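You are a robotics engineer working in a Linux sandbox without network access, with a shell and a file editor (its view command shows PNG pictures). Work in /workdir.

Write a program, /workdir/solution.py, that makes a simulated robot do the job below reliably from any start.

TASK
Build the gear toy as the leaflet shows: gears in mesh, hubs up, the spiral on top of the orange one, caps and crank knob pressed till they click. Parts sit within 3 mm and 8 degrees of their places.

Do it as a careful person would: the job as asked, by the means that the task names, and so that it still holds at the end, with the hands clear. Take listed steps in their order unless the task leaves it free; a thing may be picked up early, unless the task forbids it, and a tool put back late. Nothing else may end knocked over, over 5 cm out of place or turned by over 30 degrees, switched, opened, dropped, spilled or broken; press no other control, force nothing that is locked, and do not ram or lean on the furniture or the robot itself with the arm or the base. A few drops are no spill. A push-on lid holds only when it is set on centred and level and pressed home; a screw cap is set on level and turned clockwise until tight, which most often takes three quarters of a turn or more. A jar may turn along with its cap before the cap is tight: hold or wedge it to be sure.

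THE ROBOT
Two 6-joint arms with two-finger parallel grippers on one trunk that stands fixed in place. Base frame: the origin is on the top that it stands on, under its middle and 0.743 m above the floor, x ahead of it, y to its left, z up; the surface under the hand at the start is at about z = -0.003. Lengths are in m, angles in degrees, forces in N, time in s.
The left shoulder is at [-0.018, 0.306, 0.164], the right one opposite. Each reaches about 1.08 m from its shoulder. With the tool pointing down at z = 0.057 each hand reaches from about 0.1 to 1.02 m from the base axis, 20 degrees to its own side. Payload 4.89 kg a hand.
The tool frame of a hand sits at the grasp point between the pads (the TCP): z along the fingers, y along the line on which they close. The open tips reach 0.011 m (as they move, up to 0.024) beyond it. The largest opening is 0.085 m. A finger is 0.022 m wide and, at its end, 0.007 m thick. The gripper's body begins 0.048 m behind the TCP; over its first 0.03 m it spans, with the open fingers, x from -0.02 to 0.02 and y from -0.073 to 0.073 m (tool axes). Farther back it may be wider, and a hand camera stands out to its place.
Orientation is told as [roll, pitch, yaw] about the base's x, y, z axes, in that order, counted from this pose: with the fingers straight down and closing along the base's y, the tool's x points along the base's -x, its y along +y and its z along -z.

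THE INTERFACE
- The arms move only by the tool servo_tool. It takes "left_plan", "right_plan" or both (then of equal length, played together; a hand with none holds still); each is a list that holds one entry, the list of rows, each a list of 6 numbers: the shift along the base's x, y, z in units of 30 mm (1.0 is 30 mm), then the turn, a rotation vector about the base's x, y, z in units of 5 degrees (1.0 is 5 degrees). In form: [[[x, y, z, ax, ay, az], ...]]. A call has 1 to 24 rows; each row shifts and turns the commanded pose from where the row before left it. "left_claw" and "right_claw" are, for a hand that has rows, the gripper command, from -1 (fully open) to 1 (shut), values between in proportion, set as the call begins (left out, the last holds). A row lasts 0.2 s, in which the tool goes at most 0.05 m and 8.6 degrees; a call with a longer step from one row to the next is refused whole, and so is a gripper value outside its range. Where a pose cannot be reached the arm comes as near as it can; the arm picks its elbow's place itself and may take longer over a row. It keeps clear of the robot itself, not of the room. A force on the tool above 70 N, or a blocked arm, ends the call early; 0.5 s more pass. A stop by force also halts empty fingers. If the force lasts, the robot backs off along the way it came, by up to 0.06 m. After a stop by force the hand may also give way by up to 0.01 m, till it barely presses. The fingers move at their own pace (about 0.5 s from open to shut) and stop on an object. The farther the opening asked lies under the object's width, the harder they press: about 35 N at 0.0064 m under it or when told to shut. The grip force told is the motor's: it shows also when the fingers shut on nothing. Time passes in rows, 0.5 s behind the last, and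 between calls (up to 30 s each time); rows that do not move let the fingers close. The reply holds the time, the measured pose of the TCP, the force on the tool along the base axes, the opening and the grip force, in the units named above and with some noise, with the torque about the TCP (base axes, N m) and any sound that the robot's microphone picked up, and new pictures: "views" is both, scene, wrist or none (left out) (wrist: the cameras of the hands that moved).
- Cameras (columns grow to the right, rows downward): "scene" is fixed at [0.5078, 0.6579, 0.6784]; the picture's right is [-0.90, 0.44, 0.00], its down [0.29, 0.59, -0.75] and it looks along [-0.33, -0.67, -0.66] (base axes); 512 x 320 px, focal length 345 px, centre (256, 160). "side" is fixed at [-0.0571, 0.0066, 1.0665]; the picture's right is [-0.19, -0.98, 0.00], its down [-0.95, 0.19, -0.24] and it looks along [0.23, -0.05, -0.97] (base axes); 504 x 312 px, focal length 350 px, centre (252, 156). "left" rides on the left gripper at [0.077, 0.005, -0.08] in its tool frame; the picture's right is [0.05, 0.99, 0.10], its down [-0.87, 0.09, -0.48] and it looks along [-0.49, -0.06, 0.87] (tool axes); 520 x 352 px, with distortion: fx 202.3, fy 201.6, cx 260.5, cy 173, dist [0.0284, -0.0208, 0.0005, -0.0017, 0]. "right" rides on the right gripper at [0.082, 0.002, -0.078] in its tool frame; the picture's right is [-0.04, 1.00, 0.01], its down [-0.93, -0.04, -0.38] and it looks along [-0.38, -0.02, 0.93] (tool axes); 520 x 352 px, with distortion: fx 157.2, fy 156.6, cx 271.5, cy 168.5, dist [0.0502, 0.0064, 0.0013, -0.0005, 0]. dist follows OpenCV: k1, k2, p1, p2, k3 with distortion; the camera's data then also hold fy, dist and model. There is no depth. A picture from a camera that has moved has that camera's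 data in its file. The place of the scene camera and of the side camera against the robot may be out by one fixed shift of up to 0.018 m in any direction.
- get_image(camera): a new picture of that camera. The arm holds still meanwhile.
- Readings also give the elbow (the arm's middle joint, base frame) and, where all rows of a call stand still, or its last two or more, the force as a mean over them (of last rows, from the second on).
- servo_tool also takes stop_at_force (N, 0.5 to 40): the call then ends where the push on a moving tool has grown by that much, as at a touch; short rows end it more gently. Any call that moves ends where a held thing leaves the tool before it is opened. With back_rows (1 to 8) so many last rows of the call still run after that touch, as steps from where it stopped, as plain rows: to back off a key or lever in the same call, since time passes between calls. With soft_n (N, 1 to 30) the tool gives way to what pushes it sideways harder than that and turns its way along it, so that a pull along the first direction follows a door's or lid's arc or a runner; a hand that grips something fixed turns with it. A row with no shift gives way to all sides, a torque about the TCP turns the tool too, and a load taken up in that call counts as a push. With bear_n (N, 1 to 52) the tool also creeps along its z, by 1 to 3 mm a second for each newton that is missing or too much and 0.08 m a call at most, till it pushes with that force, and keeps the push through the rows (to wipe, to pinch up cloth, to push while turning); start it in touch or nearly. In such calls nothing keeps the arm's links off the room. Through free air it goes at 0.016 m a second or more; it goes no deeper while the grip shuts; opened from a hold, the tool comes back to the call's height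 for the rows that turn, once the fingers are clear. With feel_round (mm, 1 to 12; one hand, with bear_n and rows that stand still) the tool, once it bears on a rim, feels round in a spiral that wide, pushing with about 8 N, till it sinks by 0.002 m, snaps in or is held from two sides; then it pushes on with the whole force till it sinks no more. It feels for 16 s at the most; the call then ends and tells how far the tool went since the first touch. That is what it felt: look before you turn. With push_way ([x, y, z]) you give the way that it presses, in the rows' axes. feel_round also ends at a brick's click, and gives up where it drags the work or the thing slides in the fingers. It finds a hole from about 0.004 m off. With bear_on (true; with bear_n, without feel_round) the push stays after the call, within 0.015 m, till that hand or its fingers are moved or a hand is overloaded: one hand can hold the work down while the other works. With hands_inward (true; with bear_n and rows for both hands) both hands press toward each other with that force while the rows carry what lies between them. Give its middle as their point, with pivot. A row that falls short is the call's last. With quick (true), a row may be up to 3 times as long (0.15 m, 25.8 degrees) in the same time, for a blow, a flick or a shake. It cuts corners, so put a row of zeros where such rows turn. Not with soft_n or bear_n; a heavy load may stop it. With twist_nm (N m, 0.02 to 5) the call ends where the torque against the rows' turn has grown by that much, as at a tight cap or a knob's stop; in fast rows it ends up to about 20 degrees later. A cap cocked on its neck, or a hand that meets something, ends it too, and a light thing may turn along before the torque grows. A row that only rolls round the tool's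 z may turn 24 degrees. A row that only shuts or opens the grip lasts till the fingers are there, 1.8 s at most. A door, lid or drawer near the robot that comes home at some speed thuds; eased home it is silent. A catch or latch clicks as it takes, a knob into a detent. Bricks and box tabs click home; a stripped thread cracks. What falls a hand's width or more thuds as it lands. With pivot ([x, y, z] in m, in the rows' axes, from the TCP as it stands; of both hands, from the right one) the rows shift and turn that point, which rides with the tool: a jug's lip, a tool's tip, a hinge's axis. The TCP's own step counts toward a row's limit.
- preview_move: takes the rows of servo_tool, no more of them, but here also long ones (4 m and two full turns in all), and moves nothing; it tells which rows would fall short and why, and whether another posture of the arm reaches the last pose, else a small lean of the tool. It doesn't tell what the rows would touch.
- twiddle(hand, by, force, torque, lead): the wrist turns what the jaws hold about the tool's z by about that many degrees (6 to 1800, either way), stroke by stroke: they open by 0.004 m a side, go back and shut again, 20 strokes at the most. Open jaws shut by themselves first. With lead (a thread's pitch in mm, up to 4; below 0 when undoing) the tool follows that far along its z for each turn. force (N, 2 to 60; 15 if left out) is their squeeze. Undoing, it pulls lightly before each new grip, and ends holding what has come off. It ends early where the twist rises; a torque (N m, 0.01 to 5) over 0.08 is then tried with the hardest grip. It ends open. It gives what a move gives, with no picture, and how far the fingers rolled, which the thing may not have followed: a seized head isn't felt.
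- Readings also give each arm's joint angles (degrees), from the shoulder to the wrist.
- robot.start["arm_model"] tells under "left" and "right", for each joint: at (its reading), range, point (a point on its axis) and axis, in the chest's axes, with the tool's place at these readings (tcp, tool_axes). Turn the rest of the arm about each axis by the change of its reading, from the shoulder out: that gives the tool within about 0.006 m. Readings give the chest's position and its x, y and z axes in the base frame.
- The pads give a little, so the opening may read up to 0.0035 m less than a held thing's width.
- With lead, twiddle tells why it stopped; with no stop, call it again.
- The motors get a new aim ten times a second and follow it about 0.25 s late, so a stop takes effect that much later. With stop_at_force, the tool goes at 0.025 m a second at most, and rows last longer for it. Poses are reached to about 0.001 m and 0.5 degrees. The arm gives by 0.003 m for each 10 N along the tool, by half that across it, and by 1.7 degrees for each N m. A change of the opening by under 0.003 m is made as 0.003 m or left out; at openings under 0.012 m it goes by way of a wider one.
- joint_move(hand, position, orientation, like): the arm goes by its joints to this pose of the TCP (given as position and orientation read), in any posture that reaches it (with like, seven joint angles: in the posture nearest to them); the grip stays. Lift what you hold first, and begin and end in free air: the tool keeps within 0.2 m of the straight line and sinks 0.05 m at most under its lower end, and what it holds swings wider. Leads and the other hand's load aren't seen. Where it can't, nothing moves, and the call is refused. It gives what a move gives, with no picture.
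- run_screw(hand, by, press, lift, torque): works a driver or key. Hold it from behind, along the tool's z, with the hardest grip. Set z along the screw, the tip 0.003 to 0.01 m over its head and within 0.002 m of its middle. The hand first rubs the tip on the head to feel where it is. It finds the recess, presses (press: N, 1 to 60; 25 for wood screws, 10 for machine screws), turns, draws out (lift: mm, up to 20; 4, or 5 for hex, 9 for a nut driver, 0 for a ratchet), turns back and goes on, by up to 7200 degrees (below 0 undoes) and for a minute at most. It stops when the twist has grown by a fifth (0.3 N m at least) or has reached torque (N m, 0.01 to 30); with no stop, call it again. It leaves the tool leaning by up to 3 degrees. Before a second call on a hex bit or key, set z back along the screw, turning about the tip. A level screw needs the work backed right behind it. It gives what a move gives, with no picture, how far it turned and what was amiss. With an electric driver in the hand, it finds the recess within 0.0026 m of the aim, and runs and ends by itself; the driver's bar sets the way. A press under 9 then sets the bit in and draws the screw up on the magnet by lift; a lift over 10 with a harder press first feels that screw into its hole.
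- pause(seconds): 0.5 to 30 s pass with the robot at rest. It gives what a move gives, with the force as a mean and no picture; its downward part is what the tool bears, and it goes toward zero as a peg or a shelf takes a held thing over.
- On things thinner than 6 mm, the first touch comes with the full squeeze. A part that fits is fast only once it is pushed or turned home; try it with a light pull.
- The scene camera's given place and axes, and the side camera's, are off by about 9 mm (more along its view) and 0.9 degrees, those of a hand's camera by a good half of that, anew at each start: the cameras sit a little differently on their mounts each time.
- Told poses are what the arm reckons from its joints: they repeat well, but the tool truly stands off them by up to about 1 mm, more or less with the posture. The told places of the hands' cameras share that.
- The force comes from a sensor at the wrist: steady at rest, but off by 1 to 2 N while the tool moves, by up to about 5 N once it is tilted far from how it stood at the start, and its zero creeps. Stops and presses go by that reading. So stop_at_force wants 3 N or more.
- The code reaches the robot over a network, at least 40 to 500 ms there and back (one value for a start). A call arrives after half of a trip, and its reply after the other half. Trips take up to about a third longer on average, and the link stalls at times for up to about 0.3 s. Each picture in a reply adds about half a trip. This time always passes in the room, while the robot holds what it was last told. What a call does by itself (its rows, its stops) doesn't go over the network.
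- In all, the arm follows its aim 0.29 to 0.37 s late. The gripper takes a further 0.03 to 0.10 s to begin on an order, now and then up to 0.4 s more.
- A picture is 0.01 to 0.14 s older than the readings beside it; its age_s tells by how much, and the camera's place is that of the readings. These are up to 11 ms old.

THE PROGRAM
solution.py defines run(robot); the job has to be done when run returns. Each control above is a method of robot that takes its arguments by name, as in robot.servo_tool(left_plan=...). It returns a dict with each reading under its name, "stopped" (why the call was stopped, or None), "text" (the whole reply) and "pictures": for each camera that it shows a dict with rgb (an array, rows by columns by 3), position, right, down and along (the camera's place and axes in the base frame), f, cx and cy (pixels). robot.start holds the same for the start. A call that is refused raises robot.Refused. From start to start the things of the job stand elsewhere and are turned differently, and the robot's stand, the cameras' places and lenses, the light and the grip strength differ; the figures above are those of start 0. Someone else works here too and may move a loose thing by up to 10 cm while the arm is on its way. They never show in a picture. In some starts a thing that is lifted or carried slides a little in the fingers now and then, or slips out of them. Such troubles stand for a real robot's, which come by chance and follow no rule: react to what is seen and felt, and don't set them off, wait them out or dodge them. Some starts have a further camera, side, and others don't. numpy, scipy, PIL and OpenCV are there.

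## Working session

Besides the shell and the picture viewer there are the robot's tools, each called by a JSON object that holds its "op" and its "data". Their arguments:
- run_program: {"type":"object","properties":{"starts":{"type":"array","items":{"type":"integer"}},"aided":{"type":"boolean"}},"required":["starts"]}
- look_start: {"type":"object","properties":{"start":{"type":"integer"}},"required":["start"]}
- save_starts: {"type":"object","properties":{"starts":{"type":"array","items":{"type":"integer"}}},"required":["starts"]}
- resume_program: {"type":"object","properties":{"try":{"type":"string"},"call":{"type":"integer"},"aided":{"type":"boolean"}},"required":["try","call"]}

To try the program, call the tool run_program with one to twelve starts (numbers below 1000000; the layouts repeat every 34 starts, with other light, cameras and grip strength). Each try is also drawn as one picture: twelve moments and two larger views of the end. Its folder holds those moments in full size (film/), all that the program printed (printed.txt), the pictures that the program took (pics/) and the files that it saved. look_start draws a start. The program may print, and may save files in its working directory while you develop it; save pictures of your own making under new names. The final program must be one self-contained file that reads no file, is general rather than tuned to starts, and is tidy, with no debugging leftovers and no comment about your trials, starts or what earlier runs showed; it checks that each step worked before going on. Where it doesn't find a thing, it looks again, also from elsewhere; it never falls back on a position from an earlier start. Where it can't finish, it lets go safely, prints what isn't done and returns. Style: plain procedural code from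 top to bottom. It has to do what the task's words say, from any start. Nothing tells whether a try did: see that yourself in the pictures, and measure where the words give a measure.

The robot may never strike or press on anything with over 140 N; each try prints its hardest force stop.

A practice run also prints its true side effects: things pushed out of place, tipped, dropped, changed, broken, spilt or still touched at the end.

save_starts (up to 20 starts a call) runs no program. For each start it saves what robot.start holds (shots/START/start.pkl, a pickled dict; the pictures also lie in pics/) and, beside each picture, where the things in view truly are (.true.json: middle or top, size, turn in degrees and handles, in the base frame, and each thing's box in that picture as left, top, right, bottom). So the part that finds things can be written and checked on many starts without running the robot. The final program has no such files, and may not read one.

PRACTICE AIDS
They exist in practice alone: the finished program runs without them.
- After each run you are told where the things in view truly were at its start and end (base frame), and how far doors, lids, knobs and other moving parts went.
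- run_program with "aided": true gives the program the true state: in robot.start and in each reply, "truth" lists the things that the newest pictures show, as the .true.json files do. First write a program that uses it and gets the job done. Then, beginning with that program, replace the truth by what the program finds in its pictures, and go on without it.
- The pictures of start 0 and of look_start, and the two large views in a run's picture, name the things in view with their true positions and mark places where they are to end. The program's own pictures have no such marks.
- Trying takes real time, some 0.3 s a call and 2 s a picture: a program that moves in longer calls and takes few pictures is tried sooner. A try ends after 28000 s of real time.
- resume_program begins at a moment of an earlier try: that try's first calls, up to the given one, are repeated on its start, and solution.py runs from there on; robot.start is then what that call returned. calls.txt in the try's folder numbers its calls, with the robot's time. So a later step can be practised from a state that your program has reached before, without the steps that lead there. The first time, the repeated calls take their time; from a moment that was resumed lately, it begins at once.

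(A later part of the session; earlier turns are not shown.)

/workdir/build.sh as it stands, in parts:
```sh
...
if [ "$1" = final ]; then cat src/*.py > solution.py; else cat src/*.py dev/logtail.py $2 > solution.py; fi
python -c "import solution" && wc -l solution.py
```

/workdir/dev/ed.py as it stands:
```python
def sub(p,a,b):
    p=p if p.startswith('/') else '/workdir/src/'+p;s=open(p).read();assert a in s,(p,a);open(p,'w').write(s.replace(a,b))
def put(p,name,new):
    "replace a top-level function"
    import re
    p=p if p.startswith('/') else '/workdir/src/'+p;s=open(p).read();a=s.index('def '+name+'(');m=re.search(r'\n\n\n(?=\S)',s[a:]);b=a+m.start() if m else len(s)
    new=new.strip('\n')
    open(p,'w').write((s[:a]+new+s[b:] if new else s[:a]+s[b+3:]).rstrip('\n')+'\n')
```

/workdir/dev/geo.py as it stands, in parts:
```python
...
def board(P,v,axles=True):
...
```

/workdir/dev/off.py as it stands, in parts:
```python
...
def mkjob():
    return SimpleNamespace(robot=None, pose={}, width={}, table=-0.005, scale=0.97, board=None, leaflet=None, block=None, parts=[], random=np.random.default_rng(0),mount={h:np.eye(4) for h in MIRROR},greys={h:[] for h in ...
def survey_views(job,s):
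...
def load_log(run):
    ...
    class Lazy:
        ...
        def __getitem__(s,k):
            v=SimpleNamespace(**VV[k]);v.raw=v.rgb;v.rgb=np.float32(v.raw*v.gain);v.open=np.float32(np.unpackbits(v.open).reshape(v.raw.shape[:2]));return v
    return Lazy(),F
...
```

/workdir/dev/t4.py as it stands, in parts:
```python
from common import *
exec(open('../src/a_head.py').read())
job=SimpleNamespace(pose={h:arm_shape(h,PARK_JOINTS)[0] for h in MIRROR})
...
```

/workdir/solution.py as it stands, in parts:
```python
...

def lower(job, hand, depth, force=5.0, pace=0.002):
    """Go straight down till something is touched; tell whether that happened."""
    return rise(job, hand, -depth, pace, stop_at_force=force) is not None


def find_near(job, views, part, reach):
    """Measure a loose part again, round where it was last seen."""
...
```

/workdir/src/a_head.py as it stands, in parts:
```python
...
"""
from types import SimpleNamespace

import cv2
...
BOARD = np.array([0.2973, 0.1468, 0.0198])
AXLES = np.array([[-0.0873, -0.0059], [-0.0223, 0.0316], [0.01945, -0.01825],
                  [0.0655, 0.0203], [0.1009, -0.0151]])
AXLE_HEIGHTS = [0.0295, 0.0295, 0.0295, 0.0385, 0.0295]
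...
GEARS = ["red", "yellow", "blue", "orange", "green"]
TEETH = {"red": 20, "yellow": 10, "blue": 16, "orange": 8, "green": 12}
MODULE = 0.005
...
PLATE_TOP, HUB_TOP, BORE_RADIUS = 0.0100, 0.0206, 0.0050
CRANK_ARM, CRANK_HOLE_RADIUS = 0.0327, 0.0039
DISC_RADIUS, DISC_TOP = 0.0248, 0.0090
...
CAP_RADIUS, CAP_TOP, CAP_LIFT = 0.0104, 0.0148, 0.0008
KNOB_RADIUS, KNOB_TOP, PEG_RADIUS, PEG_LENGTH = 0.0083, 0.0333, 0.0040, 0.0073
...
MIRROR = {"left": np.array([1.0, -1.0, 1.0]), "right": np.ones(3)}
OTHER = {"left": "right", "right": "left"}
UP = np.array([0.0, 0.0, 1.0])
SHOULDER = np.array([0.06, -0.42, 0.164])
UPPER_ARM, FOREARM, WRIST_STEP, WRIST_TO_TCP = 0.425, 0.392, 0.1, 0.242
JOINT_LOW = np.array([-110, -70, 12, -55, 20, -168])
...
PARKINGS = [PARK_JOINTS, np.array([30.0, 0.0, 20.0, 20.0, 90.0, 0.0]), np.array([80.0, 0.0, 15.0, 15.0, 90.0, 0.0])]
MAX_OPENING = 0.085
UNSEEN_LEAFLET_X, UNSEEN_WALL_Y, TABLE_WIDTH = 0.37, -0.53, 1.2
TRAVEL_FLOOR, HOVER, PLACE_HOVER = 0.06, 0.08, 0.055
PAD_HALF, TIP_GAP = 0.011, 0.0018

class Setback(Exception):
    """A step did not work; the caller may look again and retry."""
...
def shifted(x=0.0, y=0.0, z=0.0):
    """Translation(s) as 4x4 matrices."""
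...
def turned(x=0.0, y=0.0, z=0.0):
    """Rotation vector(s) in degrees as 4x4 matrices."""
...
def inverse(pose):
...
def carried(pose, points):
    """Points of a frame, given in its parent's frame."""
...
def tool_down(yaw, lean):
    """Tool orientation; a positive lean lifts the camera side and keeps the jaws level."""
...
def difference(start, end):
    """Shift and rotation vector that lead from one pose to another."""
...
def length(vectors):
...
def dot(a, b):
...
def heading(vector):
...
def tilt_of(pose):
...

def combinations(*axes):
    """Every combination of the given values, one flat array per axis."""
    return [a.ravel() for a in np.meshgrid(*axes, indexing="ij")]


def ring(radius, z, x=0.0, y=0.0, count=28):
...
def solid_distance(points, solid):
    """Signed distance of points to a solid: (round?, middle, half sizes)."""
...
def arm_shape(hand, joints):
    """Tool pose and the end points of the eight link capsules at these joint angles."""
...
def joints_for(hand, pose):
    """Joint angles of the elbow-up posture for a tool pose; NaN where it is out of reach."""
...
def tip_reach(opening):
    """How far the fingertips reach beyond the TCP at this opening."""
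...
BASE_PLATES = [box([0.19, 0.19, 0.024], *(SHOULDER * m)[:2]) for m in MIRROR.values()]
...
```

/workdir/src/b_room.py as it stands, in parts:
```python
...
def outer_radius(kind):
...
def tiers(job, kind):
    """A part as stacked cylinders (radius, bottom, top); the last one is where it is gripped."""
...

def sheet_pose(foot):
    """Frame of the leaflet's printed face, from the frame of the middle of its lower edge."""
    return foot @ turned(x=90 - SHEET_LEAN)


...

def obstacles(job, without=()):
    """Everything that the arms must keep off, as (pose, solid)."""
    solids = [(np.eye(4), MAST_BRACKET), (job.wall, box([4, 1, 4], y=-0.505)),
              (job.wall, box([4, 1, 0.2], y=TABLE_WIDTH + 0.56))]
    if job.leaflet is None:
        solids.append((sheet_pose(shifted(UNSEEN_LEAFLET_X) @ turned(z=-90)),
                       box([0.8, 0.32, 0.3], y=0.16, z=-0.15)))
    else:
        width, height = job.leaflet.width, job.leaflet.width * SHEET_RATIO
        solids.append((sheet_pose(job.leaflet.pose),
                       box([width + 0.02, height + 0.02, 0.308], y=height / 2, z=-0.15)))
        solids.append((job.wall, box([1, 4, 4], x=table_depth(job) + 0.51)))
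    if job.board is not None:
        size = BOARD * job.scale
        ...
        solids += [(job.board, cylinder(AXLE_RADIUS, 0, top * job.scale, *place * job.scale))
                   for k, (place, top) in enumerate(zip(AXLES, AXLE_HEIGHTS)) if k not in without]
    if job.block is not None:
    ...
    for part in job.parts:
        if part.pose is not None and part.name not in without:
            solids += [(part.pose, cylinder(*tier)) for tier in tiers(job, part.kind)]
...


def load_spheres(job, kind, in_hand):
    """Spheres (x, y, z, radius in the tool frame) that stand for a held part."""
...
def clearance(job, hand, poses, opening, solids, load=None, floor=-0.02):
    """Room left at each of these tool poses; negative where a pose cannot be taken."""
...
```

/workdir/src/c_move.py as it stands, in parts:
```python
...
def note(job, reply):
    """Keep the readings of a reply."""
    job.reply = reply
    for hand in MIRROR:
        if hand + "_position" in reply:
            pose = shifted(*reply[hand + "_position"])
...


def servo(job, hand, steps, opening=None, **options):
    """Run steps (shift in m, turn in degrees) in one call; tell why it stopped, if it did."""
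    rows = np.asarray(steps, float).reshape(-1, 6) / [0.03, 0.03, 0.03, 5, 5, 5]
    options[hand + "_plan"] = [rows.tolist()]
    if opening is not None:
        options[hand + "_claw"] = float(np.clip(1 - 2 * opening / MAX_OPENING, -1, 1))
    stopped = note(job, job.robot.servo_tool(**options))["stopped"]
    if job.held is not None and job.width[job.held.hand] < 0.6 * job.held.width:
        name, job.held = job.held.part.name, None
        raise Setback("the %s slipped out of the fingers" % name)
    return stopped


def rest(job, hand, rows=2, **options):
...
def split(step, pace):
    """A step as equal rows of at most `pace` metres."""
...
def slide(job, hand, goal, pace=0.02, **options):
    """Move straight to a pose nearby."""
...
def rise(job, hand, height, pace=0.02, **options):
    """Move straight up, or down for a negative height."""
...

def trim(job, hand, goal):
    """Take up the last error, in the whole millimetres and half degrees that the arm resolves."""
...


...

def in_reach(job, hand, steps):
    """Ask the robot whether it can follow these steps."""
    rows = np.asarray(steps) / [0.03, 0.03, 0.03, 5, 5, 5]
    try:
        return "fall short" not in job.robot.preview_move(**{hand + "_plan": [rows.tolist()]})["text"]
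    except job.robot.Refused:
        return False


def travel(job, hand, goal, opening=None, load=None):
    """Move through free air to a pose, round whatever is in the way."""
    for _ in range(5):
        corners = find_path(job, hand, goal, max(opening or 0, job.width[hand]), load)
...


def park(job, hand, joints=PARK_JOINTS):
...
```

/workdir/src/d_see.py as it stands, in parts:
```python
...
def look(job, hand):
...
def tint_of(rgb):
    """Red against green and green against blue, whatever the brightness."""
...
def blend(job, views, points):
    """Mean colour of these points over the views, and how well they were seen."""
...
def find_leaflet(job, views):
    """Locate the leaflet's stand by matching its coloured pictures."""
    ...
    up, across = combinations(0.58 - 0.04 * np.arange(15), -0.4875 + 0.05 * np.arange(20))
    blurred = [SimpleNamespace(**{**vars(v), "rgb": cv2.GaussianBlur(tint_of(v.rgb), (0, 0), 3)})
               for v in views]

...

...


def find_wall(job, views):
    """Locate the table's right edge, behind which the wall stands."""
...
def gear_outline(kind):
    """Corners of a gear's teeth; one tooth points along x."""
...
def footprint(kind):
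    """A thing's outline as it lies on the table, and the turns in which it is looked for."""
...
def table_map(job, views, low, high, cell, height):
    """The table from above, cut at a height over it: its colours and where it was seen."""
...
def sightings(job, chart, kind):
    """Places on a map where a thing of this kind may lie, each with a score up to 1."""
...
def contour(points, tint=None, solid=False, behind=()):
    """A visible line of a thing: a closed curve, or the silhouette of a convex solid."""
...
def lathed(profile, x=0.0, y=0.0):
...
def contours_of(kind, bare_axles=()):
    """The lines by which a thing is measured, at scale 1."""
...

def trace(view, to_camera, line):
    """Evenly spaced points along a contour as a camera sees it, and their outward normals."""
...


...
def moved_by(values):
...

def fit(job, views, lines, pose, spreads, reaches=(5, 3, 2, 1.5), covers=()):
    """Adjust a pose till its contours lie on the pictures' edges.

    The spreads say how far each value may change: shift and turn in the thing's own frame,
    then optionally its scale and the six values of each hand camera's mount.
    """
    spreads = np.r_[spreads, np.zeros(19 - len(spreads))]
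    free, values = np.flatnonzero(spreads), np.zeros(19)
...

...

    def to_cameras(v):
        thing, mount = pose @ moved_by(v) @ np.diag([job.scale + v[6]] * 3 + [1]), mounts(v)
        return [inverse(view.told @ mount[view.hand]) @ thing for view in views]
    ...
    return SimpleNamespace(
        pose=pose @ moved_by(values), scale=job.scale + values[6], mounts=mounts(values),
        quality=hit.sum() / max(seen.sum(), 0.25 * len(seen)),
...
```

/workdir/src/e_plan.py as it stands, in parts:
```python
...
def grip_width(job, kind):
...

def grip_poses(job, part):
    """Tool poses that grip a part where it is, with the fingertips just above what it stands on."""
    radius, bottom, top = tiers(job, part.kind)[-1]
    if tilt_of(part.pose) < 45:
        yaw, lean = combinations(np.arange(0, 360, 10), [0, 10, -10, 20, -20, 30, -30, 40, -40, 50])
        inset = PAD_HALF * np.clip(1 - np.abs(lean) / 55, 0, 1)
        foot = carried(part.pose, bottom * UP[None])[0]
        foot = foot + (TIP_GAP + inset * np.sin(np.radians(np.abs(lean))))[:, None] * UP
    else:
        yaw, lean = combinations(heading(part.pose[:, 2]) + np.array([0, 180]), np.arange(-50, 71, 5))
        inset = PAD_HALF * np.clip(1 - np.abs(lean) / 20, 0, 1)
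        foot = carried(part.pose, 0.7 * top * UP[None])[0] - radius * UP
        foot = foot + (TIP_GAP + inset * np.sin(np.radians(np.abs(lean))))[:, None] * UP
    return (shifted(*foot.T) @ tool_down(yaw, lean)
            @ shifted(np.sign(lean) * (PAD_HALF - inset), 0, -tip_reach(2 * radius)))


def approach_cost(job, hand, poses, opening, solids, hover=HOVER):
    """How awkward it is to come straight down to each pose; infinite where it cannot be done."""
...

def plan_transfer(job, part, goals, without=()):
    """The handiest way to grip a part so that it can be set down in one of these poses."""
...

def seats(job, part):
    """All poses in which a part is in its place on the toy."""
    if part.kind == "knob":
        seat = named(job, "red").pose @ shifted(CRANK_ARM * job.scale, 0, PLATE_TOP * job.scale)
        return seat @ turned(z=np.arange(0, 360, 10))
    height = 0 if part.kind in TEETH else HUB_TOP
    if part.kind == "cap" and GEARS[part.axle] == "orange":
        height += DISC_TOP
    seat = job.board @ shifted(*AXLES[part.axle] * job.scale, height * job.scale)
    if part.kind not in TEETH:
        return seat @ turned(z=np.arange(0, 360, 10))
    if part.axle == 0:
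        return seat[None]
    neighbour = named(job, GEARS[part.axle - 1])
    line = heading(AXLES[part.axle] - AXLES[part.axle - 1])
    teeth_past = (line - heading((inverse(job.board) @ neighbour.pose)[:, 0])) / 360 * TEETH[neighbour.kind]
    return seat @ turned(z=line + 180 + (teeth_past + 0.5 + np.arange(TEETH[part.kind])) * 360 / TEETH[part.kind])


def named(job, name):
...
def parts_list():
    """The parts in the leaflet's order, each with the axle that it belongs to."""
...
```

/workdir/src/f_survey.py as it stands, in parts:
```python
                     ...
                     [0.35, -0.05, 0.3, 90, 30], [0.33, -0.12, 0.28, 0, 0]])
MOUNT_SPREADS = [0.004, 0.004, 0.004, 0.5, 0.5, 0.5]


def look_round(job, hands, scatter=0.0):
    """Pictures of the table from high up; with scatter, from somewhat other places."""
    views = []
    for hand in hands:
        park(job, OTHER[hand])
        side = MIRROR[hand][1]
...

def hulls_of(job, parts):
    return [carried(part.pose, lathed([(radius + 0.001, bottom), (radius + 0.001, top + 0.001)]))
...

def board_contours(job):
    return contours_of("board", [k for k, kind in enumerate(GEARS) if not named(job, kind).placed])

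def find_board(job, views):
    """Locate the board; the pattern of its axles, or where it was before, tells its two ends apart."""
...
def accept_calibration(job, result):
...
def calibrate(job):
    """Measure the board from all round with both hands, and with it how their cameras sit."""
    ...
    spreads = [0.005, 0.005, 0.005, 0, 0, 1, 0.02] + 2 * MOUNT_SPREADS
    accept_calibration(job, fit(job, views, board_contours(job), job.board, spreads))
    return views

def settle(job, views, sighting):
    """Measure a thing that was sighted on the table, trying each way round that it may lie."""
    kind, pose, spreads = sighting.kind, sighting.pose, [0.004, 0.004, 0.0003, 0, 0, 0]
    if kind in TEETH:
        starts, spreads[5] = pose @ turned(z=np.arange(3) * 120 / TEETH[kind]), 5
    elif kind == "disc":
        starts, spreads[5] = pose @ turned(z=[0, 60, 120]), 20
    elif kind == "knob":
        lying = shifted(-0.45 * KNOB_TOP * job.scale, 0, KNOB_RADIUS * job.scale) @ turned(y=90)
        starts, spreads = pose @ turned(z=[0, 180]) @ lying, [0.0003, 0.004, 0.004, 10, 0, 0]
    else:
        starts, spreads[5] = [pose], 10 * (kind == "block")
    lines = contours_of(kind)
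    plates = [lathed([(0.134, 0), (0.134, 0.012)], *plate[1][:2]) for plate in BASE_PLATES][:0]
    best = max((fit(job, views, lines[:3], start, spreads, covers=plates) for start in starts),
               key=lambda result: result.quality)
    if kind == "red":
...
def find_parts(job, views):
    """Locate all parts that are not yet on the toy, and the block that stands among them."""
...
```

View /workdir/dev/a.png

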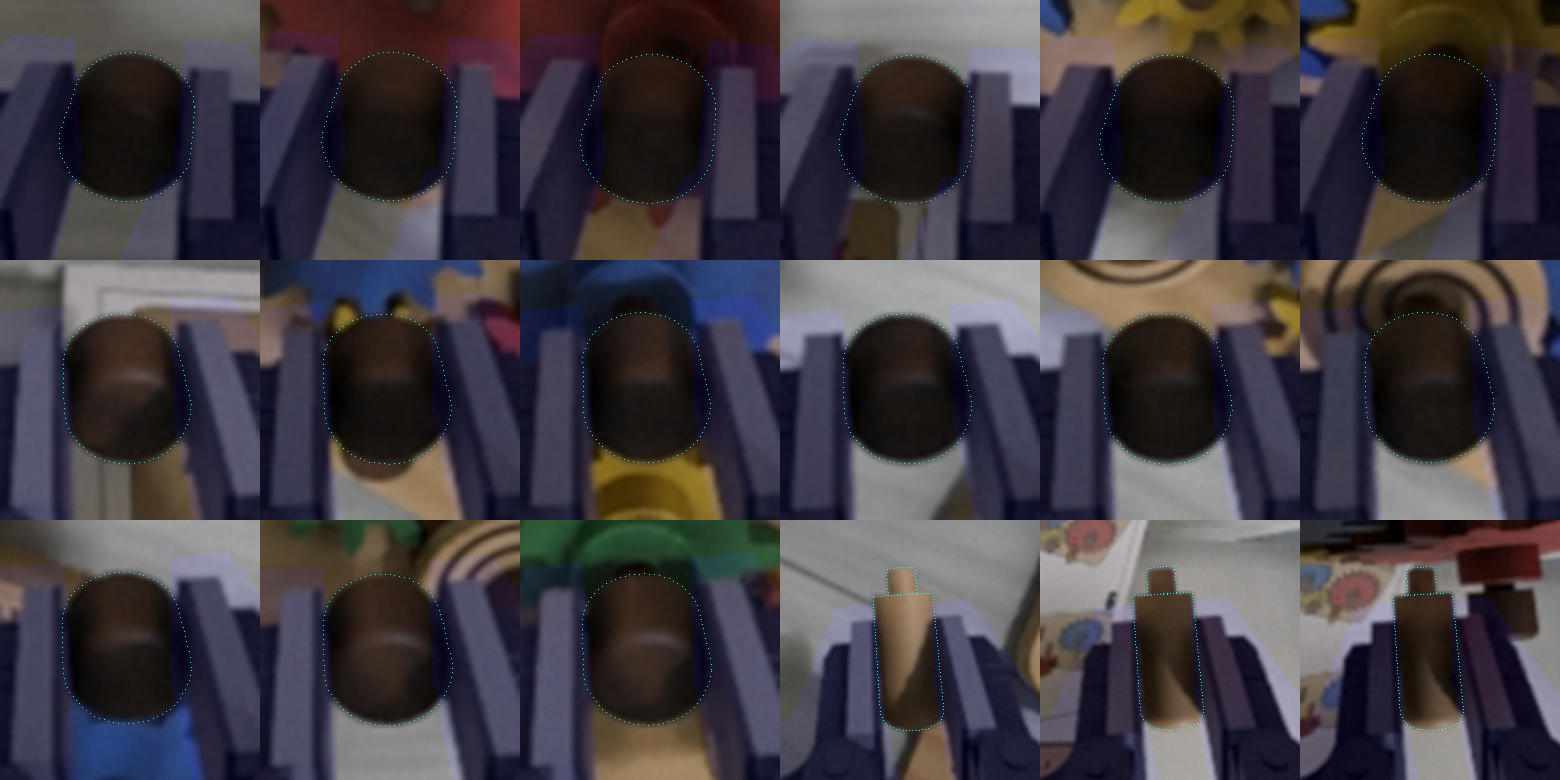

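```bash
cd /workdir/dev; python3 - <<'E'
from ed import *
# --- moving
sub('a_head.py','from types import SimpleNamespace\n','import re\nfrom types import SimpleNamespace\n')
sub('c_move.py','''    job.reply = reply
''','''    job.reply = reply
    job.clicked |= bool(re.search("heard:.*(snap|click)", reply.get("text", "")))
''')
put('c_move.py','servo','''
def servo(job, hand, steps, opening=None, **options):
    """Run steps (shift in m, turn in degrees) in one call; tell why it stopped, if it did."""
    options[hand + "_plan"] = [(np.reshape(steps, (-1, 6)) / ROW_UNITS).tolist()]
    if opening is not None:
        options[hand + "_claw"] = float(np.clip(1 - 2 * opening / MAX_OPENING, -1, 1))
    stopped = note(job, job.robot.servo_tool(**options))["stopped"]
    if job.held is not None and job.width[job.held.hand] < 0.6 * job.held.width:
        name, job.held = job.held.part.name, None
        raise Setback("the %s slipped out of the fingers" % name)
    return stopped
''')
put('c_move.py','in_reach','''
def in_reach(job, hand, steps):
    """Ask the robot whether it can follow these steps."""
    try:
        reply = job.robot.preview_move(**{hand + "_plan": [(steps / ROW_UNITS).tolist()]})
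    except job.robot.Refused:
        return False
    return "fall short" not in reply["text"]
''')
sub('a_head.py','MAX_OPENING = 0.085\n','MAX_OPENING = 0.085\nROW_UNITS = np.array([0.03, 0.03, 0.03, 5, 5, 5])\nGIVE_PER_NEWTON = 0.0003\n')
sub('c_move.py','''def travel(job, hand, goal, opening=None, load=None):
    """Move through free air to a pose, round whatever is in the way."""
''','''def travel(job, hand, goal, opening=None):
    """Move through free air to a pose, round whatever is in the way."""
    load = None
    if job.held is not None and job.held.hand == hand:
        load, opening = load_spheres(job, job.held.part.kind, job.held.pose), None
''')
sub('c_move.py','''def trim(job''','''def lower(job, hand, depth, force=5.0, pace=0.002):
    """Go straight down till something is touched; tell whether that happened."""
    return rise(job, hand, -depth, pace, stop_at_force=force) is not None


def trim(job''')
# --- fit with a pivot frame
sub('d_see.py','''reaches=(5, 3, 2, 1.5), covers=()):''','''reaches=(5, 3, 2, 1.5), covers=(), pivot=None):''')
sub('d_see.py','''    The spreads say how far each value may change: shift and turn in the thing's own frame,
    then optionally its scale and the six values of each hand camera's mount.
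    """
''','''    The spreads say how far each value may change: shift and turn in the pivot's frame (a level
    one, unless given), then optionally the scale and the six values of each hand camera's mount.
    """
    pivot = shifted(*pose[:3, 3]) if pivot is None else pivot
''')
sub('d_see.py','''    def to_cameras(v):
        thing, mount = pose @ moved_by(v) @ np''','''    def adjusted(v):
        return pivot @ moved_by(v) @ inverse(pivot) @ pose

    def to_cameras(v):
        thing, mount = adjusted(v) @ np''')
sub('d_see.py','pose=pose @ moved_by(values), scale','pose=adjusted(values), scale')
sub('d_see.py','def trace(view','''def any_edges(kind):
    """A part's contours as seen against things of any colour."""
    return [contour(line.points, None if line.solid else line.tint, line.solid, line.behind)
            for line in contours_of(kind)]


def trace(view''')
sub('a_head.py','''def combinations(''','''def changed(thing, **fields):
    """A copy of a record with some other fields."""
    return SimpleNamespace(**{**vars(thing), **fields})


def combinations(''')
sub('d_see.py','''[SimpleNamespace(**{**vars(v), "rgb": cv2.GaussianBlur(tint_of(v.rgb), (0, 0), 3)})
               for v in views]''','''[changed(view, rgb=cv2.GaussianBlur(tint_of(view.rgb), (0, 0), 3)) for view in views]''')
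sub('b_room.py','def sheet_pose(','''def resting(job, kind):
    """How a part lies on the table, about the middle of its footprint."""
    if kind != "knob":
        return np.eye(4)
    return shifted(-0.45 * KNOB_TOP * job.scale, 0, KNOB_RADIUS * job.scale) @ turned(y=90)


def sheet_pose(''')
# --- planning
put('e_plan.py','grip_poses','''
def grip_poses(job, part):
    """Tool poses that grip a part where it is, with the fingertips just above what it stands on."""
    radius, bottom, top = tiers(job, part.kind)[-1]
    if tilt_of(part.pose) < 45:
        foot = part.pose @ shifted(z=bottom) @ turned(z=-heading(part.pose[:, 0]))
        yaw, lean = combinations(ALL_ROUND, [0, 10, -10, 20, -20, 30, -30, 40, -40, 50])
        inset = PAD_HALF * (1 - np.abs(lean) / 55)
    else:
        foot = part.pose @ shifted(radius, 0, 0.7 * top) @ turned(y=-90)
        yaw, lean = combinations([0, 180], np.arange(-50, 71, 5))
        inset = PAD_HALF * np.maximum(1 - np.abs(lean) / 20, 0)
    return (foot @ shifted(z=TIP_GAP + inset * np.sin(np.radians(np.abs(lean)))) @ tool_down(yaw, lean)
            @ shifted(np.sign(lean) * (PAD_HALF - inset), 0, -tip_reach(2 * radius)))
''')
sub('a_head.py','UP = np.array([0.0, 0.0, 1.0])\n','UP = np.array([0.0, 0.0, 1.0])\nALL_ROUND = np.arange(0, 360, 10)\n')
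put('e_plan.py','approach_cost','''
def approach_cost(job, hand, poses, opening, solids, hover=HOVER, slack=0.0):
    """How awkward it is to come straight down to each pose; infinite where it cannot be done."""
    room = np.full(len(poses), 1.0)
    for height, floor in ((0, -0.02), (hover / 2, -0.02), (hover, 0.02)):
        alive = room > 0
        room[alive] = np.minimum(room[alive], slack + clearance(
            job, hand, shifted(z=height) @ poses[alive], opening, solids, floor=floor))
    joints = joints_for(hand, poses)
    lean = 180 - tilt_of(poses)
    cost = (lean / np.where(poses[:, 2, 0] < 0, 20, 30) + 0.006 / (np.maximum(room, 0) + 0.002)
            + np.abs(joints[:, 5]) / 600 + length(poses[:, :3, 3] - SHOULDER * MIRROR[hand]))
    return np.where(room > 0, cost, np.inf)
''')
put('e_plan.py','plan_transfer','''
def plan_for_hand(job, hand, part, goals, opening, limit):
    """The cheapest grip under a limit by which one hand takes a part to one of these poses."""
    picks, tried, best = grip_poses(job, part), set(), None
    costs = approach_cost(job, hand, picks, opening, obstacles(job, part))
    costs += job.random.random(len(costs)) * 0.4 * part.setbacks
    for k in np.argsort(costs):
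        in_part = inverse(part.pose) @ picks[k]
        slant = tuple(in_part[2].round(3))
        if costs[k] + 0.6 + (180 - tilt_of(goals[0] @ in_part)) / 30 >= limit or slant in tried:
            continue
        if len(goals) >= len(ALL_ROUND):
            tried.add(slant)
        total = costs[k] + approach_cost(job, hand, goals @ in_part, grip_width(job, part.kind) + RELEASE,
                                         obstacles(job, part), PLACE_HOVER).min()
        if total < limit:
            limit, best = total, SimpleNamespace(cost=total, hand=hand, pick=picks[k], opening=opening)
    return best


def plan_transfer(job, part, goals, parkings=PARKINGS):
    """The handiest way to grip a part so that it can be set down in one of these poses, if any."""
    for parking in parkings:
        best, limit = None, np.inf
        for spare, penalty in ((0.011, 0), (RELEASE, 1)):
            for hand in MIRROR:
                scene = changed(job, pose={OTHER[hand]: arm_shape(OTHER[hand], parking)[0]})
                plan = plan_for_hand(scene, hand, part, goals, grip_width(job, part.kind) + spare, limit - penalty)
                if plan is not None:
                    best, limit = changed(plan, parking=parking, goals=goals), plan.cost + penalty
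        if best is not None:
            return best
    return None


def free_spots(job, part):
    """Frames on the table where there is room to lay a part down, the best one first."""
    x, y = combinations(np.arange(0.15, 0.46, 0.025), np.arange(-0.45, 0.46, 0.025))
    points = np.c_[x, y, np.full(len(x), job.table + 0.005)]
    solids = obstacles(job, part) + [(np.eye(4), plate) for plate in BASE_PLATES]
    room = np.min([solid_distance(carried(inverse(place), points), solid) for place, solid in solids], 0)
    room -= length(footprint(part.kind)[0]).max()
    merit = np.minimum(room, 0.06) - 0.15 * np.hypot(x - 0.32, 0.5 * (np.abs(y) - 0.2))
    spots = []
    for k in np.argsort(-merit):
        if room[k] > 0.012 and all(length(points[k] - spot[:3, 3]) > 0.07 for spot in spots):
            spots.append(shifted(*points[k]))
    return spots[:8]


def plan_detour(job, part):
    """A way to lay a part elsewhere on the table, so that it can be taken to its seat from there."""
    for spot in free_spots(job, part):
        best, limit = None, np.inf
        for pose in spot @ turned(z=ALL_ROUND[::3]) @ resting(job, part.kind):
            onward = plan_transfer(job, changed(part, pose=pose), seats(job, part), PARKINGS[:1])
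            if onward is not None and onward.cost < limit:
                plan = plan_transfer(job, part, pose[None])
                if plan is not None:
                    best, limit = plan, onward.cost
        if best is not None:
            return best
    raise Setback("the %s cannot be gripped where it lies" % part.name)
''')
sub('a_head.py','PAD_HALF, TIP_GAP = 0.011, 0.0018','PAD_HALF, TIP_GAP, RELEASE = 0.011, 0.0018, 0.006')
put('e_plan.py','seats','''
def seats(job, part):
    """All poses in which a part is in its place on the toy; a gear's teeth face its neighbour's gaps."""
    if part.kind == "knob":
        return named(job, "red").pose @ shifted(CRANK_ARM * job.scale, 0, PLATE_TOP * job.scale) @ turned(z=ALL_ROUND)
    axle = job.board @ shifted(*AXLES[part.axle] * job.scale)
    if part.kind == "cap":
        height = HUB_TOP + CAP_LIFT + DISC_TOP * (GEARS[part.axle] == "orange")
        return axle @ shifted(z=height * job.scale) @ turned(z=ALL_ROUND)
    if part.kind == "disc":
        return axle @ shifted(z=HUB_TOP * job.scale) @ turned(z=[0, 180])
    if part.axle == 0:
        return axle[None]
    neighbour = named(job, GEARS[part.axle - 1])
    line = heading(AXLES[part.axle] - AXLES[part.axle - 1])
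    teeth_past = (line - heading((inverse(job.board) @ neighbour.pose)[:, 0])) / 360 * TEETH[neighbour.kind]
    return axle @ turned(z=line + 180 + (teeth_past + 0.5 + np.arange(TEETH[part.kind])) * 360 / TEETH[part.kind])
''')
sub('b_room.py','''def obstacles(job, without=()):
    """Everything that the arms must keep off, as (pose, solid)."""''','''def obstacles(job, handled=None):
    """Everything that the arms must keep off, as (pose, solid), but for a part that is being handled."""''')
sub('b_room.py','''                   for k, (place, top) in enumerate(zip(AXLES, AXLE_HEIGHTS)) if k not in without]''','''                   for place, top in zip(AXLES, AXLE_HEIGHTS)]''')
sub('b_room.py','part.name not in without:','(handled is None or part.name != handled.name):')
# --- survey
put('f_survey.py','board_contours','''
def on_toy(job):
    return [part for part in job.parts if part.placed]


def toy_contours(job):
    """The board's outline, its bare axles and the teeth of the gears on it, in the board's frame."""
    lines = contours_of("board", [k for k, kind in enumerate(GEARS) if not named(job, kind).placed])
    for gear in on_toy(job)[:len(GEARS)]:
        local = shifted(*AXLES[gear.axle]) @ turned(z=heading((inverse(job.board) @ gear.pose)[:, 0]))
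        lines.append(contour(carried(local, gear_outline(gear.kind))))
        lines[0].behind.append(carried(local, lathed([(outer_radius(gear.kind), z) for z in (0, PLATE_TOP)])))
    return lines


def toy_covers(job, view):
    """What hides the toy's contours: all that stands over its gears' teeth, and a held part."""
    covers = [hull for part in on_toy(job) for hull in hulls_of(job, part.kind, part.pose)[-1:]]
    if job.held is not None:
        covers += hulls_of(job, job.held.part.kind, view.tool @ job.held.pose)
    return covers


def move_toy(job, board):
    for part in on_toy(job):
        part.pose = board @ inverse(job.board) @ part.pose
    job.board = board


def measure_toy(job, views, reaches=(5, 3, 2)):
    """Measure where the board stands now, and how far its gears have turned."""
    for pixels in (reaches, (2, 1.5)):
        covers = toy_covers(job, views[0])
        result = fit(job, views, toy_contours(job), job.board, [0.002, 0.002, 0.0002, 0, 0, 0.5], pixels, covers)
        if result.quality < 0.4:
            raise Setback("the toy is not where it was")
        move_toy(job, result.pose)
        for gear in on_toy(job)[:len(GEARS)]:
            result = fit(job, views, contours_of(gear.kind)[::3], gear.pose, [0, 0, 0, 0, 0, 2], pixels, covers)
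            if result.quality > 0.4:
                gear.pose = result.pose
''')
put('f_survey.py','hulls_of','''
def hulls_of(job, kind, pose):
    return [carried(pose, lathed([(radius + 0.001, bottom), (radius + 0.001, top + 0.001)]))
            for radius, bottom, top in tiers(job, kind)]
''')
put('f_survey.py','find_board','''
def sight_board(job, views):
    """The board's rough pose, or the one that is turned from it by a half turn."""
    thickness = BOARD[2] * job.scale
    found = sightings(job, table_map(job, views, (-0.05, -0.5), (0.65, 0.5), 0.003, thickness), "board")
    if not found:
        raise Setback("the board was not found")
    return shifted(z=thickness) @ found[0].pose


def find_board(job, views):
    """Locate the bare board; the pattern of its axles tells its two ends apart."""
    spreads = [0.01, 0.01, 0.01, 0, 0, 3, 0.03] + 2 * MOUNT_SPREADS
    rough = fit(job, views, contours_of("board"), sight_board(job, views), spreads, (10, 6, 3))
    trial = changed(job, mount=rough.mounts, scale=rough.scale)
    ways = [fit(trial, views, toy_contours(job), rough.pose @ turned(z=turn), spreads, (3, 2, 1.5))
            for turn in (0, 180)]
    accept_calibration(job, max(ways, key=lambda way: way.quality))


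def find_toy(job, views):
    """Locate the board anew, with what is on it, in case it was moved or its gears were turned."""
    try:
        measure_toy(job, views)
    except Setback:
        pose = sight_board(job, views)
        move_toy(job, pose if dot(pose[:3, 0], job.board[:3, 0]) > 0 else pose @ turned(z=180))
        move_toy(job, fit(job, views, contours_of("board"), job.board, [0.01, 0.01, 0, 0, 0, 3], (10, 6, 3)).pose)
        measure_toy(job, views)
''')
sub('f_survey.py','fit(job, views, board_contours(job), job.board, spreads))','fit(job, views, toy_contours(job), job.board, spreads))\n    job.calibrated = True')
put('f_survey.py','settle','''
def settle(job, views, sighting):
    """Measure a thing that was sighted, trying each way round that it may lie."""
    kind, lines = sighting.kind, contours_of(sighting.kind)
    yaws = np.arange(3) * 120 / TEETH[kind] if kind in TEETH else {"disc": [0, 60, 120], "knob": [0, 180]}.get(kind, [0])
    best = max((fit(job, views, lines[:3], start, ON_TABLE)
                for start in sighting.pose @ turned(z=yaws) @ resting(job, kind)), key=lambda result: result.quality)
    if kind == "red":
        turns = best.pose @ turned(z=np.arange(20) * 18)
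        spots = np.array([ring(r, PLATE_TOP, CRANK_ARM, count=12) for r in (0.002, 0.006)]) * job.scale
        light, weight = blend(job, views, carried(turns[:, None], spots))
        inner, outer = np.log(np.median(light.sum(-1), -1) + 0.01).T
        hole = np.argmax((outer - inner) * (weight.min((1, 2)) > 0.3))
        best = fit(job, views, lines, turns[hole], ON_TABLE, (2, 1.5))
    return best
''')
sub('f_survey.py','MOUNT_SPREADS = [0.004, 0.004, 0.004, 0.5, 0.5, 0.5]\n','MOUNT_SPREADS = [0.004, 0.004, 0.004, 0.5, 0.5, 0.5]\nON_TABLE = [0.004, 0.004, 0.0003, 0, 0, 10]\n')
open('/workdir/src/f_survey.py','a').write('''

def survey(job):
    """Look round and find everything; each further time from somewhat other places."""
    job.surveys += 1
    views = look_round(job, min(0.012 * (job.surveys - 1), 0.04))
    if job.calibrated:
        find_toy(job, views)
    else:
        find_leaflet(job, views)
        find_wall(job, [view for view in views if view.hand == "right"])
        find_board(job, views)
        views += calibrate(job)
    find_parts(job, views)
''')
sub('f_survey.py','def look_round(job, hands, scatter=0.0):','def look_round(job, scatter):')
sub('f_survey.py','    for hand in hands:\n','    for hand in MIRROR:\n')
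E
cat > ../src/g_work.py <<'E'


# ---------------------------------------------------------------- picking

def find_near(job, view, part):
    """Find a loose part in a close picture, round where it was last seen."""
    middle = (part.pose @ inverse(resting(job, part.kind)))[:2, 3]
    margin = length(footprint(part.kind)[0]).max() + 0.02
    chart = table_map(job, [view], middle - margin, middle + margin, 0.001, 0.009)
    found = [s for s in sightings(job, chart, part.kind) if s.score > 0.15 and length(s.pose[:2, 3] - middle) < 0.01]
    results = [settle(job, [view], sighting) for sighting in found[:2]]
    if results:
        part.pose = max(results, key=lambda result: result.quality).pose


def measure_again(job, view, part):
    result = fit(job, [view], contours_of(part.kind), part.pose, ON_TABLE)
    if result.quality < 0.4:
        raise Setback("the %s is not where it was" % part.name)
    part.pose = result.pose


def most_like(poses, pose):
    """The one of these poses that is turned least from a given one."""
    return poses[length(difference(poses, pose)[:, 3:]).argmin()]


def measure_in_hand(job, view):
    """Measure how the held part sits in the fingers: as it was gripped, or slid from there."""
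    lines, pose = any_edges(job.held.part.kind), view.tool @ job.held.pose
    steady = fit(job, [view], lines, pose, [0.001, 0.001, 0, 0, 0, 2], (3, 2, 1.5))
    slid = fit(job, [view], lines, pose, [0.004, 0.0005, 0.004, 0, 8, 4], (12, 8, 5, 3, 2, 1.5),
               pivot=view.tool @ shifted(z=0.015))
    result = slid if slid.quality > steady.quality + 0.12 else steady
    if result.quality < 0.4:
        raise Setback("the %s has shifted in the fingers" % job.held.part.name)
    job.held.pose = inverse(view.tool) @ result.pose


def pick(job, part, plan):
    hand = plan.hand
    park(job, OTHER[hand], plan.parking)
    travel(job, hand, shifted(z=HOVER) @ plan.pick, plan.opening)
    view = look(job, hand)
    find_near(job, view, part)
    measure_again(job, view, part)
    slide(job, hand, shifted(z=0.025) @ most_like(grip_poses(job, part), plan.pick))
    measure_again(job, look(job, hand), part)
    trim(job, hand, shifted(z=0.025) @ most_like(grip_poses(job, part), plan.pick))
    if lower(job, hand, 0.025, pace=0.004):
        raise Setback("the fingers met something on the way to the " + part.name)
    rest(job, hand, 3, opening=0)
    if abs(job.width[hand] - grip_width(job, part.kind)) > 0.004:
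        raise Setback("the fingers missed the " + part.name)
    in_hand = inverse(job.pose[hand]) @ part.pose
    in_hand[1, 3] = 0
    job.held = SimpleNamespace(hand=hand, part=part, width=job.width[hand], pose=in_hand)
    part.pose = None
    rise(job, hand, HOVER, 0.015)
    measure_in_hand(job, look(job, hand))


# ---------------------------------------------------------------- placing

def carry_over(job, goals):
    """Carry the held part over the handiest of these poses; give the tool pose that sets it there."""
    held = job.held
    tools = goals @ inverse(held.pose)
    for slack in (0, 0.003):
        costs = approach_cost(job, held.hand, tools, held.width + RELEASE, obstacles(job), PLACE_HOVER, slack)
        if np.isfinite(costs.min()):
            travel(job, held.hand, shifted(z=PLACE_HOVER) @ tools[costs.argmin()])
            return tools[costs.argmin()]
    raise Setback("there is no room to set the %s down" % held.part.name)


def push_of(job, hand):
    return job.reply[hand + "_ft_force"][2]


def let_go(job):
    hand, width, job.held = job.held.hand, job.held.width, None
    rest(job, hand, 3, opening=min(width + RELEASE, MAX_OPENING))
    rise(job, hand, PLACE_HOVER, 0.012)


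def lay_down(job, goals):
    """Lay the held part on the table."""
    hand, part = job.held.hand, job.held.part
    carry_over(job, goals)
    lower(job, hand, PLACE_HOVER + 0.006, 4, 0.003)
    part.pose = most_like(goals, job.pose[hand] @ job.held.pose)
    let_go(job)


def aim_at_seat(job, tool):
    """Look at the toy and the held part; give the tool pose that brings the two together."""
    view = look(job, job.held.hand)
    measure_in_hand(job, view)
    measure_toy(job, [view])
    return most_like(seats(job, job.held.part) @ inverse(job.held.pose), tool)


def feel_home(job, tool):
    """Lower the held part onto its seat, feeling for the way where it catches."""
    hand, part = job.held.hand, job.held.part
    for force in (5, 8, 10, 10):
        lower(job, hand, job.pose[hand][2, 3] - tool[2, 3] + 0.003, force)
        if force > 5 and job.pose[hand][2, 3] - tool[2, 3] > SEATED and not job.clicked:
            rest(job, hand, 4, bear_n=force + 2, feel_round=4, push_way=[0, 0, -1])
        if job.pose[hand][2, 3] - tool[2, 3] < SEATED or job.clicked:
            return
    raise Setback("the %s does not go onto its seat" % part.name)


def place(job):
    """Set the held part on the toy, push it home if it is one that clicks, and let go."""
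    hand, part = job.held.hand, job.held.part
    tool = aim_at_seat(job, carry_over(job, seats(job, part)))
    if part.kind == "knob":
        entry = PEG_LENGTH * job.scale + 0.005
    else:
        entry = job.board[2, 3] + AXLE_HEIGHTS[part.axle] * job.scale - seats(job, part)[0, 2, 3] + 0.005
    slide(job, hand, shifted(z=entry) @ tool, 0.005, stop_at_force=6)
    tool = aim_at_seat(job, tool)
    trim(job, hand, shifted(z=entry) @ tool)
    idle, job.clicked = push_of(job, hand), False
    feel_home(job, tool)
    for force in (15, 25):
        if part.kind in CLICKING and not job.clicked:
            rest(job, hand, 6, bear_n=force, push_way=[0, 0, -1])
    rise(job, hand, GIVE_PER_NEWTON * max(push_of(job, hand) - idle - 2, 0), 0.002)
    part.pose = most_like(seats(job, part), job.pose[hand] @ job.held.pose)
    let_go(job)
    if part.kind not in CLICKING:
        check_seated(job, look(job, hand), part)
    part.placed, part.done = True, job.clicked or part.kind not in CLICKING


def check_seated(job, view, part):
    """See that a gear or the disc lies flat on its seat, and note how it is turned."""
    result = fit(job, [view], any_edges(part.kind), part.pose, [0.001, 0.001, 0.003, 0, 0, 4])
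    error = difference(part.pose, result.pose)
    if result.quality < 0.45 or length(error[:3]) > 0.004:
        raise Setback("the %s does not sit in its place" % part.name)
    part.pose = part.pose @ turned(z=error[5])


def press(job, part):
    """Press a cap or the knob with shut fingertips till it clicks or stands home under a firm push."""
    top = carried(part.pose, tiers(job, part.kind)[-1][2] * UP[None])[0]
    tools = shifted(*top) @ tool_down(ALL_ROUND, 0) @ shifted(z=-tip_reach(0))
    for hand in sorted(MIRROR, key=lambda side: length(job.pose[side][:3, 3] - top)):
        park(job, OTHER[hand])
        costs = approach_cost(job, hand, tools, 0, obstacles(job, part), PLACE_HOVER, 0.003)
        if np.isfinite(costs.min()):
            break
    else:
        raise Setback("there is no room to press the " + part.name)
    tool = tools[costs.argmin()]
    travel(job, hand, shifted(z=0.03) @ tool, 0)
    measure_toy(job, [look(job, hand)])
    trim(job, hand, shifted(z=0.03) @ tool)
    job.clicked = False
    if lower(job, hand, 0.034, 4):
        for force in (15, 30, 50):
            if not job.clicked:
                rest(job, hand, 6, bear_n=force)
    gap = job.pose[hand][2, 3] - tool[2, 3]
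    rise(job, hand, PLACE_HOVER)
    part.placed = part.done = job.clicked or abs(gap) < 0.0015
    if not part.done:
        raise Setback("the %s did not click home" % part.name)


# ---------------------------------------------------------------- the job

def install(job, part):
    """Take a part one stage on: to a handier spot if need be, onto the toy, or home."""
    if part.placed:
        press(job, part)
        return
    twins = [other for other in job.parts if other.kind == part.kind and not other.placed and other.pose is not None]
    if not twins:
        raise Setback("the %s was not found" % part.name)
    for twin in twins:
        part.pose, twin.pose = twin.pose, part.pose
        plan = plan_transfer(job, part, seats(job, part))
        if plan is not None:
            pick(job, part, plan)
            place(job)
            return
    plan = plan_detour(job, part)
    pick(job, part, plan)
    lay_down(job, plan.goals)


def free_hands(job):
    """Lift the hands clear, and lay what one of them holds on a free spot of the table."""
    for hand in MIRROR:
        short = job.table + 0.13 - job.pose[hand][2, 3]
        if short > 0 and job.held is None:
            rest(job, hand, opening=min(job.width[hand] + RELEASE, MAX_OPENING))
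        if short > 0:
            rise(job, hand, short, 0.01)
    if job.held is not None:
        part = job.held.part
        spots = free_spots(job, part)
        lay_down(job, spots[job.random.integers(min(part.setbacks, len(spots)))]
                 @ turned(z=ALL_ROUND) @ resting(job, part.kind))


def build(job):
    """Install the parts in their order; after a setback, look at everything anew."""
    current = False
    for part in job.parts:
        while not part.done:
            try:
                if not current:
                    free_hands(job)
                    survey(job)
                current = True
                install(job, part)
            except (Setback, job.robot.Refused) as setback:
                print("Setback:", setback)
                current = False
                part.setbacks += 1
                if part.setbacks > MAX_SETBACKS:
                    return


def run(robot):
    job = SimpleNamespace(
        robot=robot, random=np.random.default_rng(0), reply=None, pose={}, width={}, clicked=False, held=None,
        mount={hand: np.eye(4) for hand in MIRROR}, greys={hand: [] for hand in MIRROR}, surveys=0,
        calibrated=False, table=-0.003, scale=0.97, wall=shifted(y=UNSEEN_WALL_Y), leaflet=None, board=None,
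        block=None, parts=parts_list())
    note(job, robot.start)
    for hand in MIRROR:
        slide(job, hand, shifted(-0.03, 0, max(0.03, 0.37 - job.pose[hand][2, 3])) @ job.pose[hand], 0.04)
    build(job)
    try:
        free_hands(job)
        for hand in MIRROR:
            park(job, hand)
    except (Setback, robot.Refused) as setback:
        print("Setback:", setback)
    missing = [part.name for part in job.parts if not part.done]
    print("Not done: " + ", ".join(missing) if missing else "The gear toy is built.")
E
python3 - <<'E'
from ed import *
sub('a_head.py','PAD_HALF, TIP_GAP, RELEASE = 0.011, 0.0018, 0.006','PAD_HALF, TIP_GAP, RELEASE, SEATED = 0.011, 0.0018, 0.006, 0.0022\nMAX_SETBACKS = 7')
sub('a_head.py','TEETH = {','CLICKING = ["cap", "knob"]\nTEETH = {')
E
cat > logtail.py <<'E'


# ======== development logging (not part of the final program)
import pickle as _pk, time as _tm, traceback as _tb, builtins as _bi
_L = SimpleNamespace(views=[], fits=[], calls=0, job=None, last_truth=[], ev=[], out=open("trace.txt", "w"), t0=0)
def print(*a):
    _bi.print(*a, file=_L.out, flush=True)
    if str(a[0]).startswith(("Setback", "Not done", "Traceback", "!")):
        _L.ev.append("%.0f %s" % (_L.job.reply["time_s"], " ".join(map(str, a)).replace("Setback: ", "").replace("the ", "")[-500:]))
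np.set_printoptions(precision=2, suppress=True, linewidth=220)
_MM = np.array([1e3, 1e3, 1e3, 1, 1, 1])
def _state(job):
    return _pk.dumps({k: v for k, v in vars(job).items() if k not in ("robot", "reply", "views")})
_note = note
def note(job, reply):
    _L.job = job
    if reply.get("truth"): _L.last_truth = reply["truth"]
    return _note(job, reply)
_servo = servo
def servo(job, hand, steps, opening=None, **options):
    held = job.held
    if held is None: _L.t0 = job.reply["time_s"]
    try:
        return _servo(job, hand, steps, opening, **options)
    finally:
        known = ("time_s", "left_", "right_", "chest", "left j", "right j")
        extra = [l for l in job.reply["text"].split("\n") if l and not l.startswith(known)]
        if extra or (set(options) - {"views"}) or opening == 0:
            print("    . %.0fs" % job.reply["time_s"], hand[0], options or "", job.pose[hand][:3, 3] * 1e3, "F", job.reply[hand + "_ft_force"], "w", job.width[hand], " / ".join(extra).replace("the force on the tool changed by as much as was asked; the commanded pose now lies on the row's line, as far along as the tool got", "touch")[:330])
        if held is not None and job.held is None:
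            print("! slip %.0fs after grip in" % (job.reply["time_s"] - _L.t0), [f.name for f in _tb.extract_stack()[-4:-1]], (job.pose[hand][:3, 3] * 1e3).round())
_view_from = view_from
def view_from(job, hand):
    v = _view_from(job, hand)
    v.id = len(_L.views)
    raw = job.reply["pictures"][hand]["rgb"]
    d = dict(vars(v)); d["rgb"] = cv2.imencode(".png", raw)[1]; d["open"] = np.packbits(v.open > 0.5); d["gain"] = v.rgb.mean((0, 1)) / raw.mean((0, 1)); d["truth"] = job.reply.get("truth"); d["state"] = _state(job); d["t"] = job.reply["time_s"]
    d["who"] = [f.name for f in _tb.extract_stack()[-6:-1]]
    _L.views.append(d)
    return v
_fit = fit
def fit(job, views, lines, pose, spreads, *a, **k):
    r = _fit(job, views, lines, pose, spreads, *a, **k)
    who = [f.name for f in _tb.extract_stack()]
    if "find_parts" not in who:
        name = [w for w in who if not w.startswith("<")][-2]
        if name == "measure_toy" and not spreads[0]: return r
        _L.fits.append(dict(who=name, views=[v.id for v in views], lines=lines, pose=pose, spreads=spreads, a=a, k=k, result=r, state=_state(job)))
        if name not in ("settle",):
            print("    fit#%d" % (len(_L.fits) - 1), name, "v%d" % views[-1].id, difference(pose, r.pose) * _MM, "q%.2f" % r.quality, np.array(r.by_line))
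    return r
def _wrap(name, after=None):
    f = globals()[name]
    def g(job, *a, **k):
        t = _tm.process_time()
        r = f(job, *a, **k)
        if after and "plan_detour" not in [f.name for f in _tb.extract_stack()]: print("  %s %.0fs (cpu %.1f)" % (name, _L.job.reply["time_s"], _tm.process_time() - t), after(job, r, *a))
        return r
    globals()[name] = g
_yl = lambda T: (int(round(heading(T[:, 1]) - 90)), int(round(np.degrees(np.arcsin(T[2, 0])))))
_pp = lambda P: None if P is None else np.r_[P[:3, 3] * 1e3, heading(P[:, 0] if tilt_of(P) < 45 else P[:, 2]), tilt_of(P)].round(1).tolist()
def _vs_truth(job, kind, P):
    T = [t for t in _L.last_truth if kind in t["name"]]
    if not T: return ""
    tr = tiers(job, kind); c = carried(P, UP[None] * (tr[0][1] + tr[-1][2]) / 2)[0]
    t = min(T, key=lambda t: length(t["centre"] - c)); e = (c - t["centre"]) * 1e3
    if length(e) > 2.2 or abs(tilt_of(P) - t["tilt"]) > 2.5: print("! off", kind, e.round(), round(tilt_of(P)), t["tilt"])
    return "err %s tilt %.0f true %.0f" % (e.round(1), tilt_of(P), t["tilt"])
_pl = lambda job, r, part, *a: (part.name, r and (r.hand, _yl(r.pick), round(float(r.cost), 1), r.parking[0].item(), _pp(r.goals[0])))
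_wrap("plan_transfer", _pl)
_wrap("plan_detour", lambda *a: (_L.ev.append("detour"), _pl(*a)))
_wrap("carry_over", lambda job, r, *a: _yl(r))
_wrap("press", lambda job, r, part: _L.ev.append("press " + part.name))
_wrap("measure_in_hand", lambda job, r, view: _vs_truth(job, job.held.part.kind, view.tool @ job.held.pose))
_wrap("feel_home", lambda job, r, tool: difference(tool, job.pose[job.held.hand]) * _MM)
_wrap("find_parts", lambda job, r, *a: [(p.name[-6:], p.pose is not None and (round(float(p.score), 2), _pp(p.pose)[:2])) for p in job.parts if not p.placed] + [_pp(job.block)])
_wrap("calibrate", lambda job, r: (_pp(job.board), round(job.scale, 4), [difference(np.eye(4), m) * _MM for m in job.mount.values()], _pp(job.wall), _pp(job.leaflet.pose)))
_run = run
def run(robot):
    try:
        _run(robot)
    except Exception:
        print("Traceback", _tb.format_exc()[-900:])
    _pk.dump((_L.views, _L.fits), open("log.pkl", "wb"))
    _bi.print("; ".join(_L.ev)[:1200], "END %.0fs cpu %.0f views %d" % (_L.job.reply["time_s"], _tm.process_time(), len(_L.views)))
E
python3 - <<'E'
from ed import *
sub('/workdir/dev/off.py',"v.raw=v.rgb;","v.raw=v.rgb if v.rgb.ndim==3 else cv2.imdecode(v.rgb,1);")
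sub('/workdir/dev/off.py',"robot=None, pose={}","robot=None, clicked=False, held=None, surveys=0, calibrated=False, pose={}")
E
cd ..; sed -i 's/python -c "import solution"/python -m py_compile solution.py/' build.sh; ./build.sh dev; cat dev/t10.py; df -h /workdir | tail -1; du -sh runs/012_start24
```

```text
1623 solution.py
from off import *
for s in range(int(sys.argv[1]),int(sys.argv[2])):
    job=truth_job(s);t=time.time();o=[]
    for p in job.parts:
        G=seats(job,p)
        if p.pose is None: p.pose=G[0];continue
        pl=plan_transfer(job,p,G,[p.axle])
        if pl is None: o.append(f"{p.kind}{p.pose[:2,3].round(2)}:NONE");p.pose=G[0];continue
        L=lambda T:int(round(np.degrees(np.arcsin(T[2,0]))))
        r=[i for i,q in enumerate(PARKINGS) if q is pl.parking][0]
        if L(pl.pick) or r or pl.cost>3: o.append(f"{p.kind}{p.pose[:2,3].round(2)}:{pl.hand[0]}{L(pl.pick)}/{L(pl.place)} p{r} c{pl.cost:.1f}")
        p.pose=pl.place@inverse(pl.pick)@p.pose
    print(s,round(time.time()-t),' | '.join(o),flush=True)
/dev/vda        252G  2.0G   80G   3% /
95M	runs/012_start24
```

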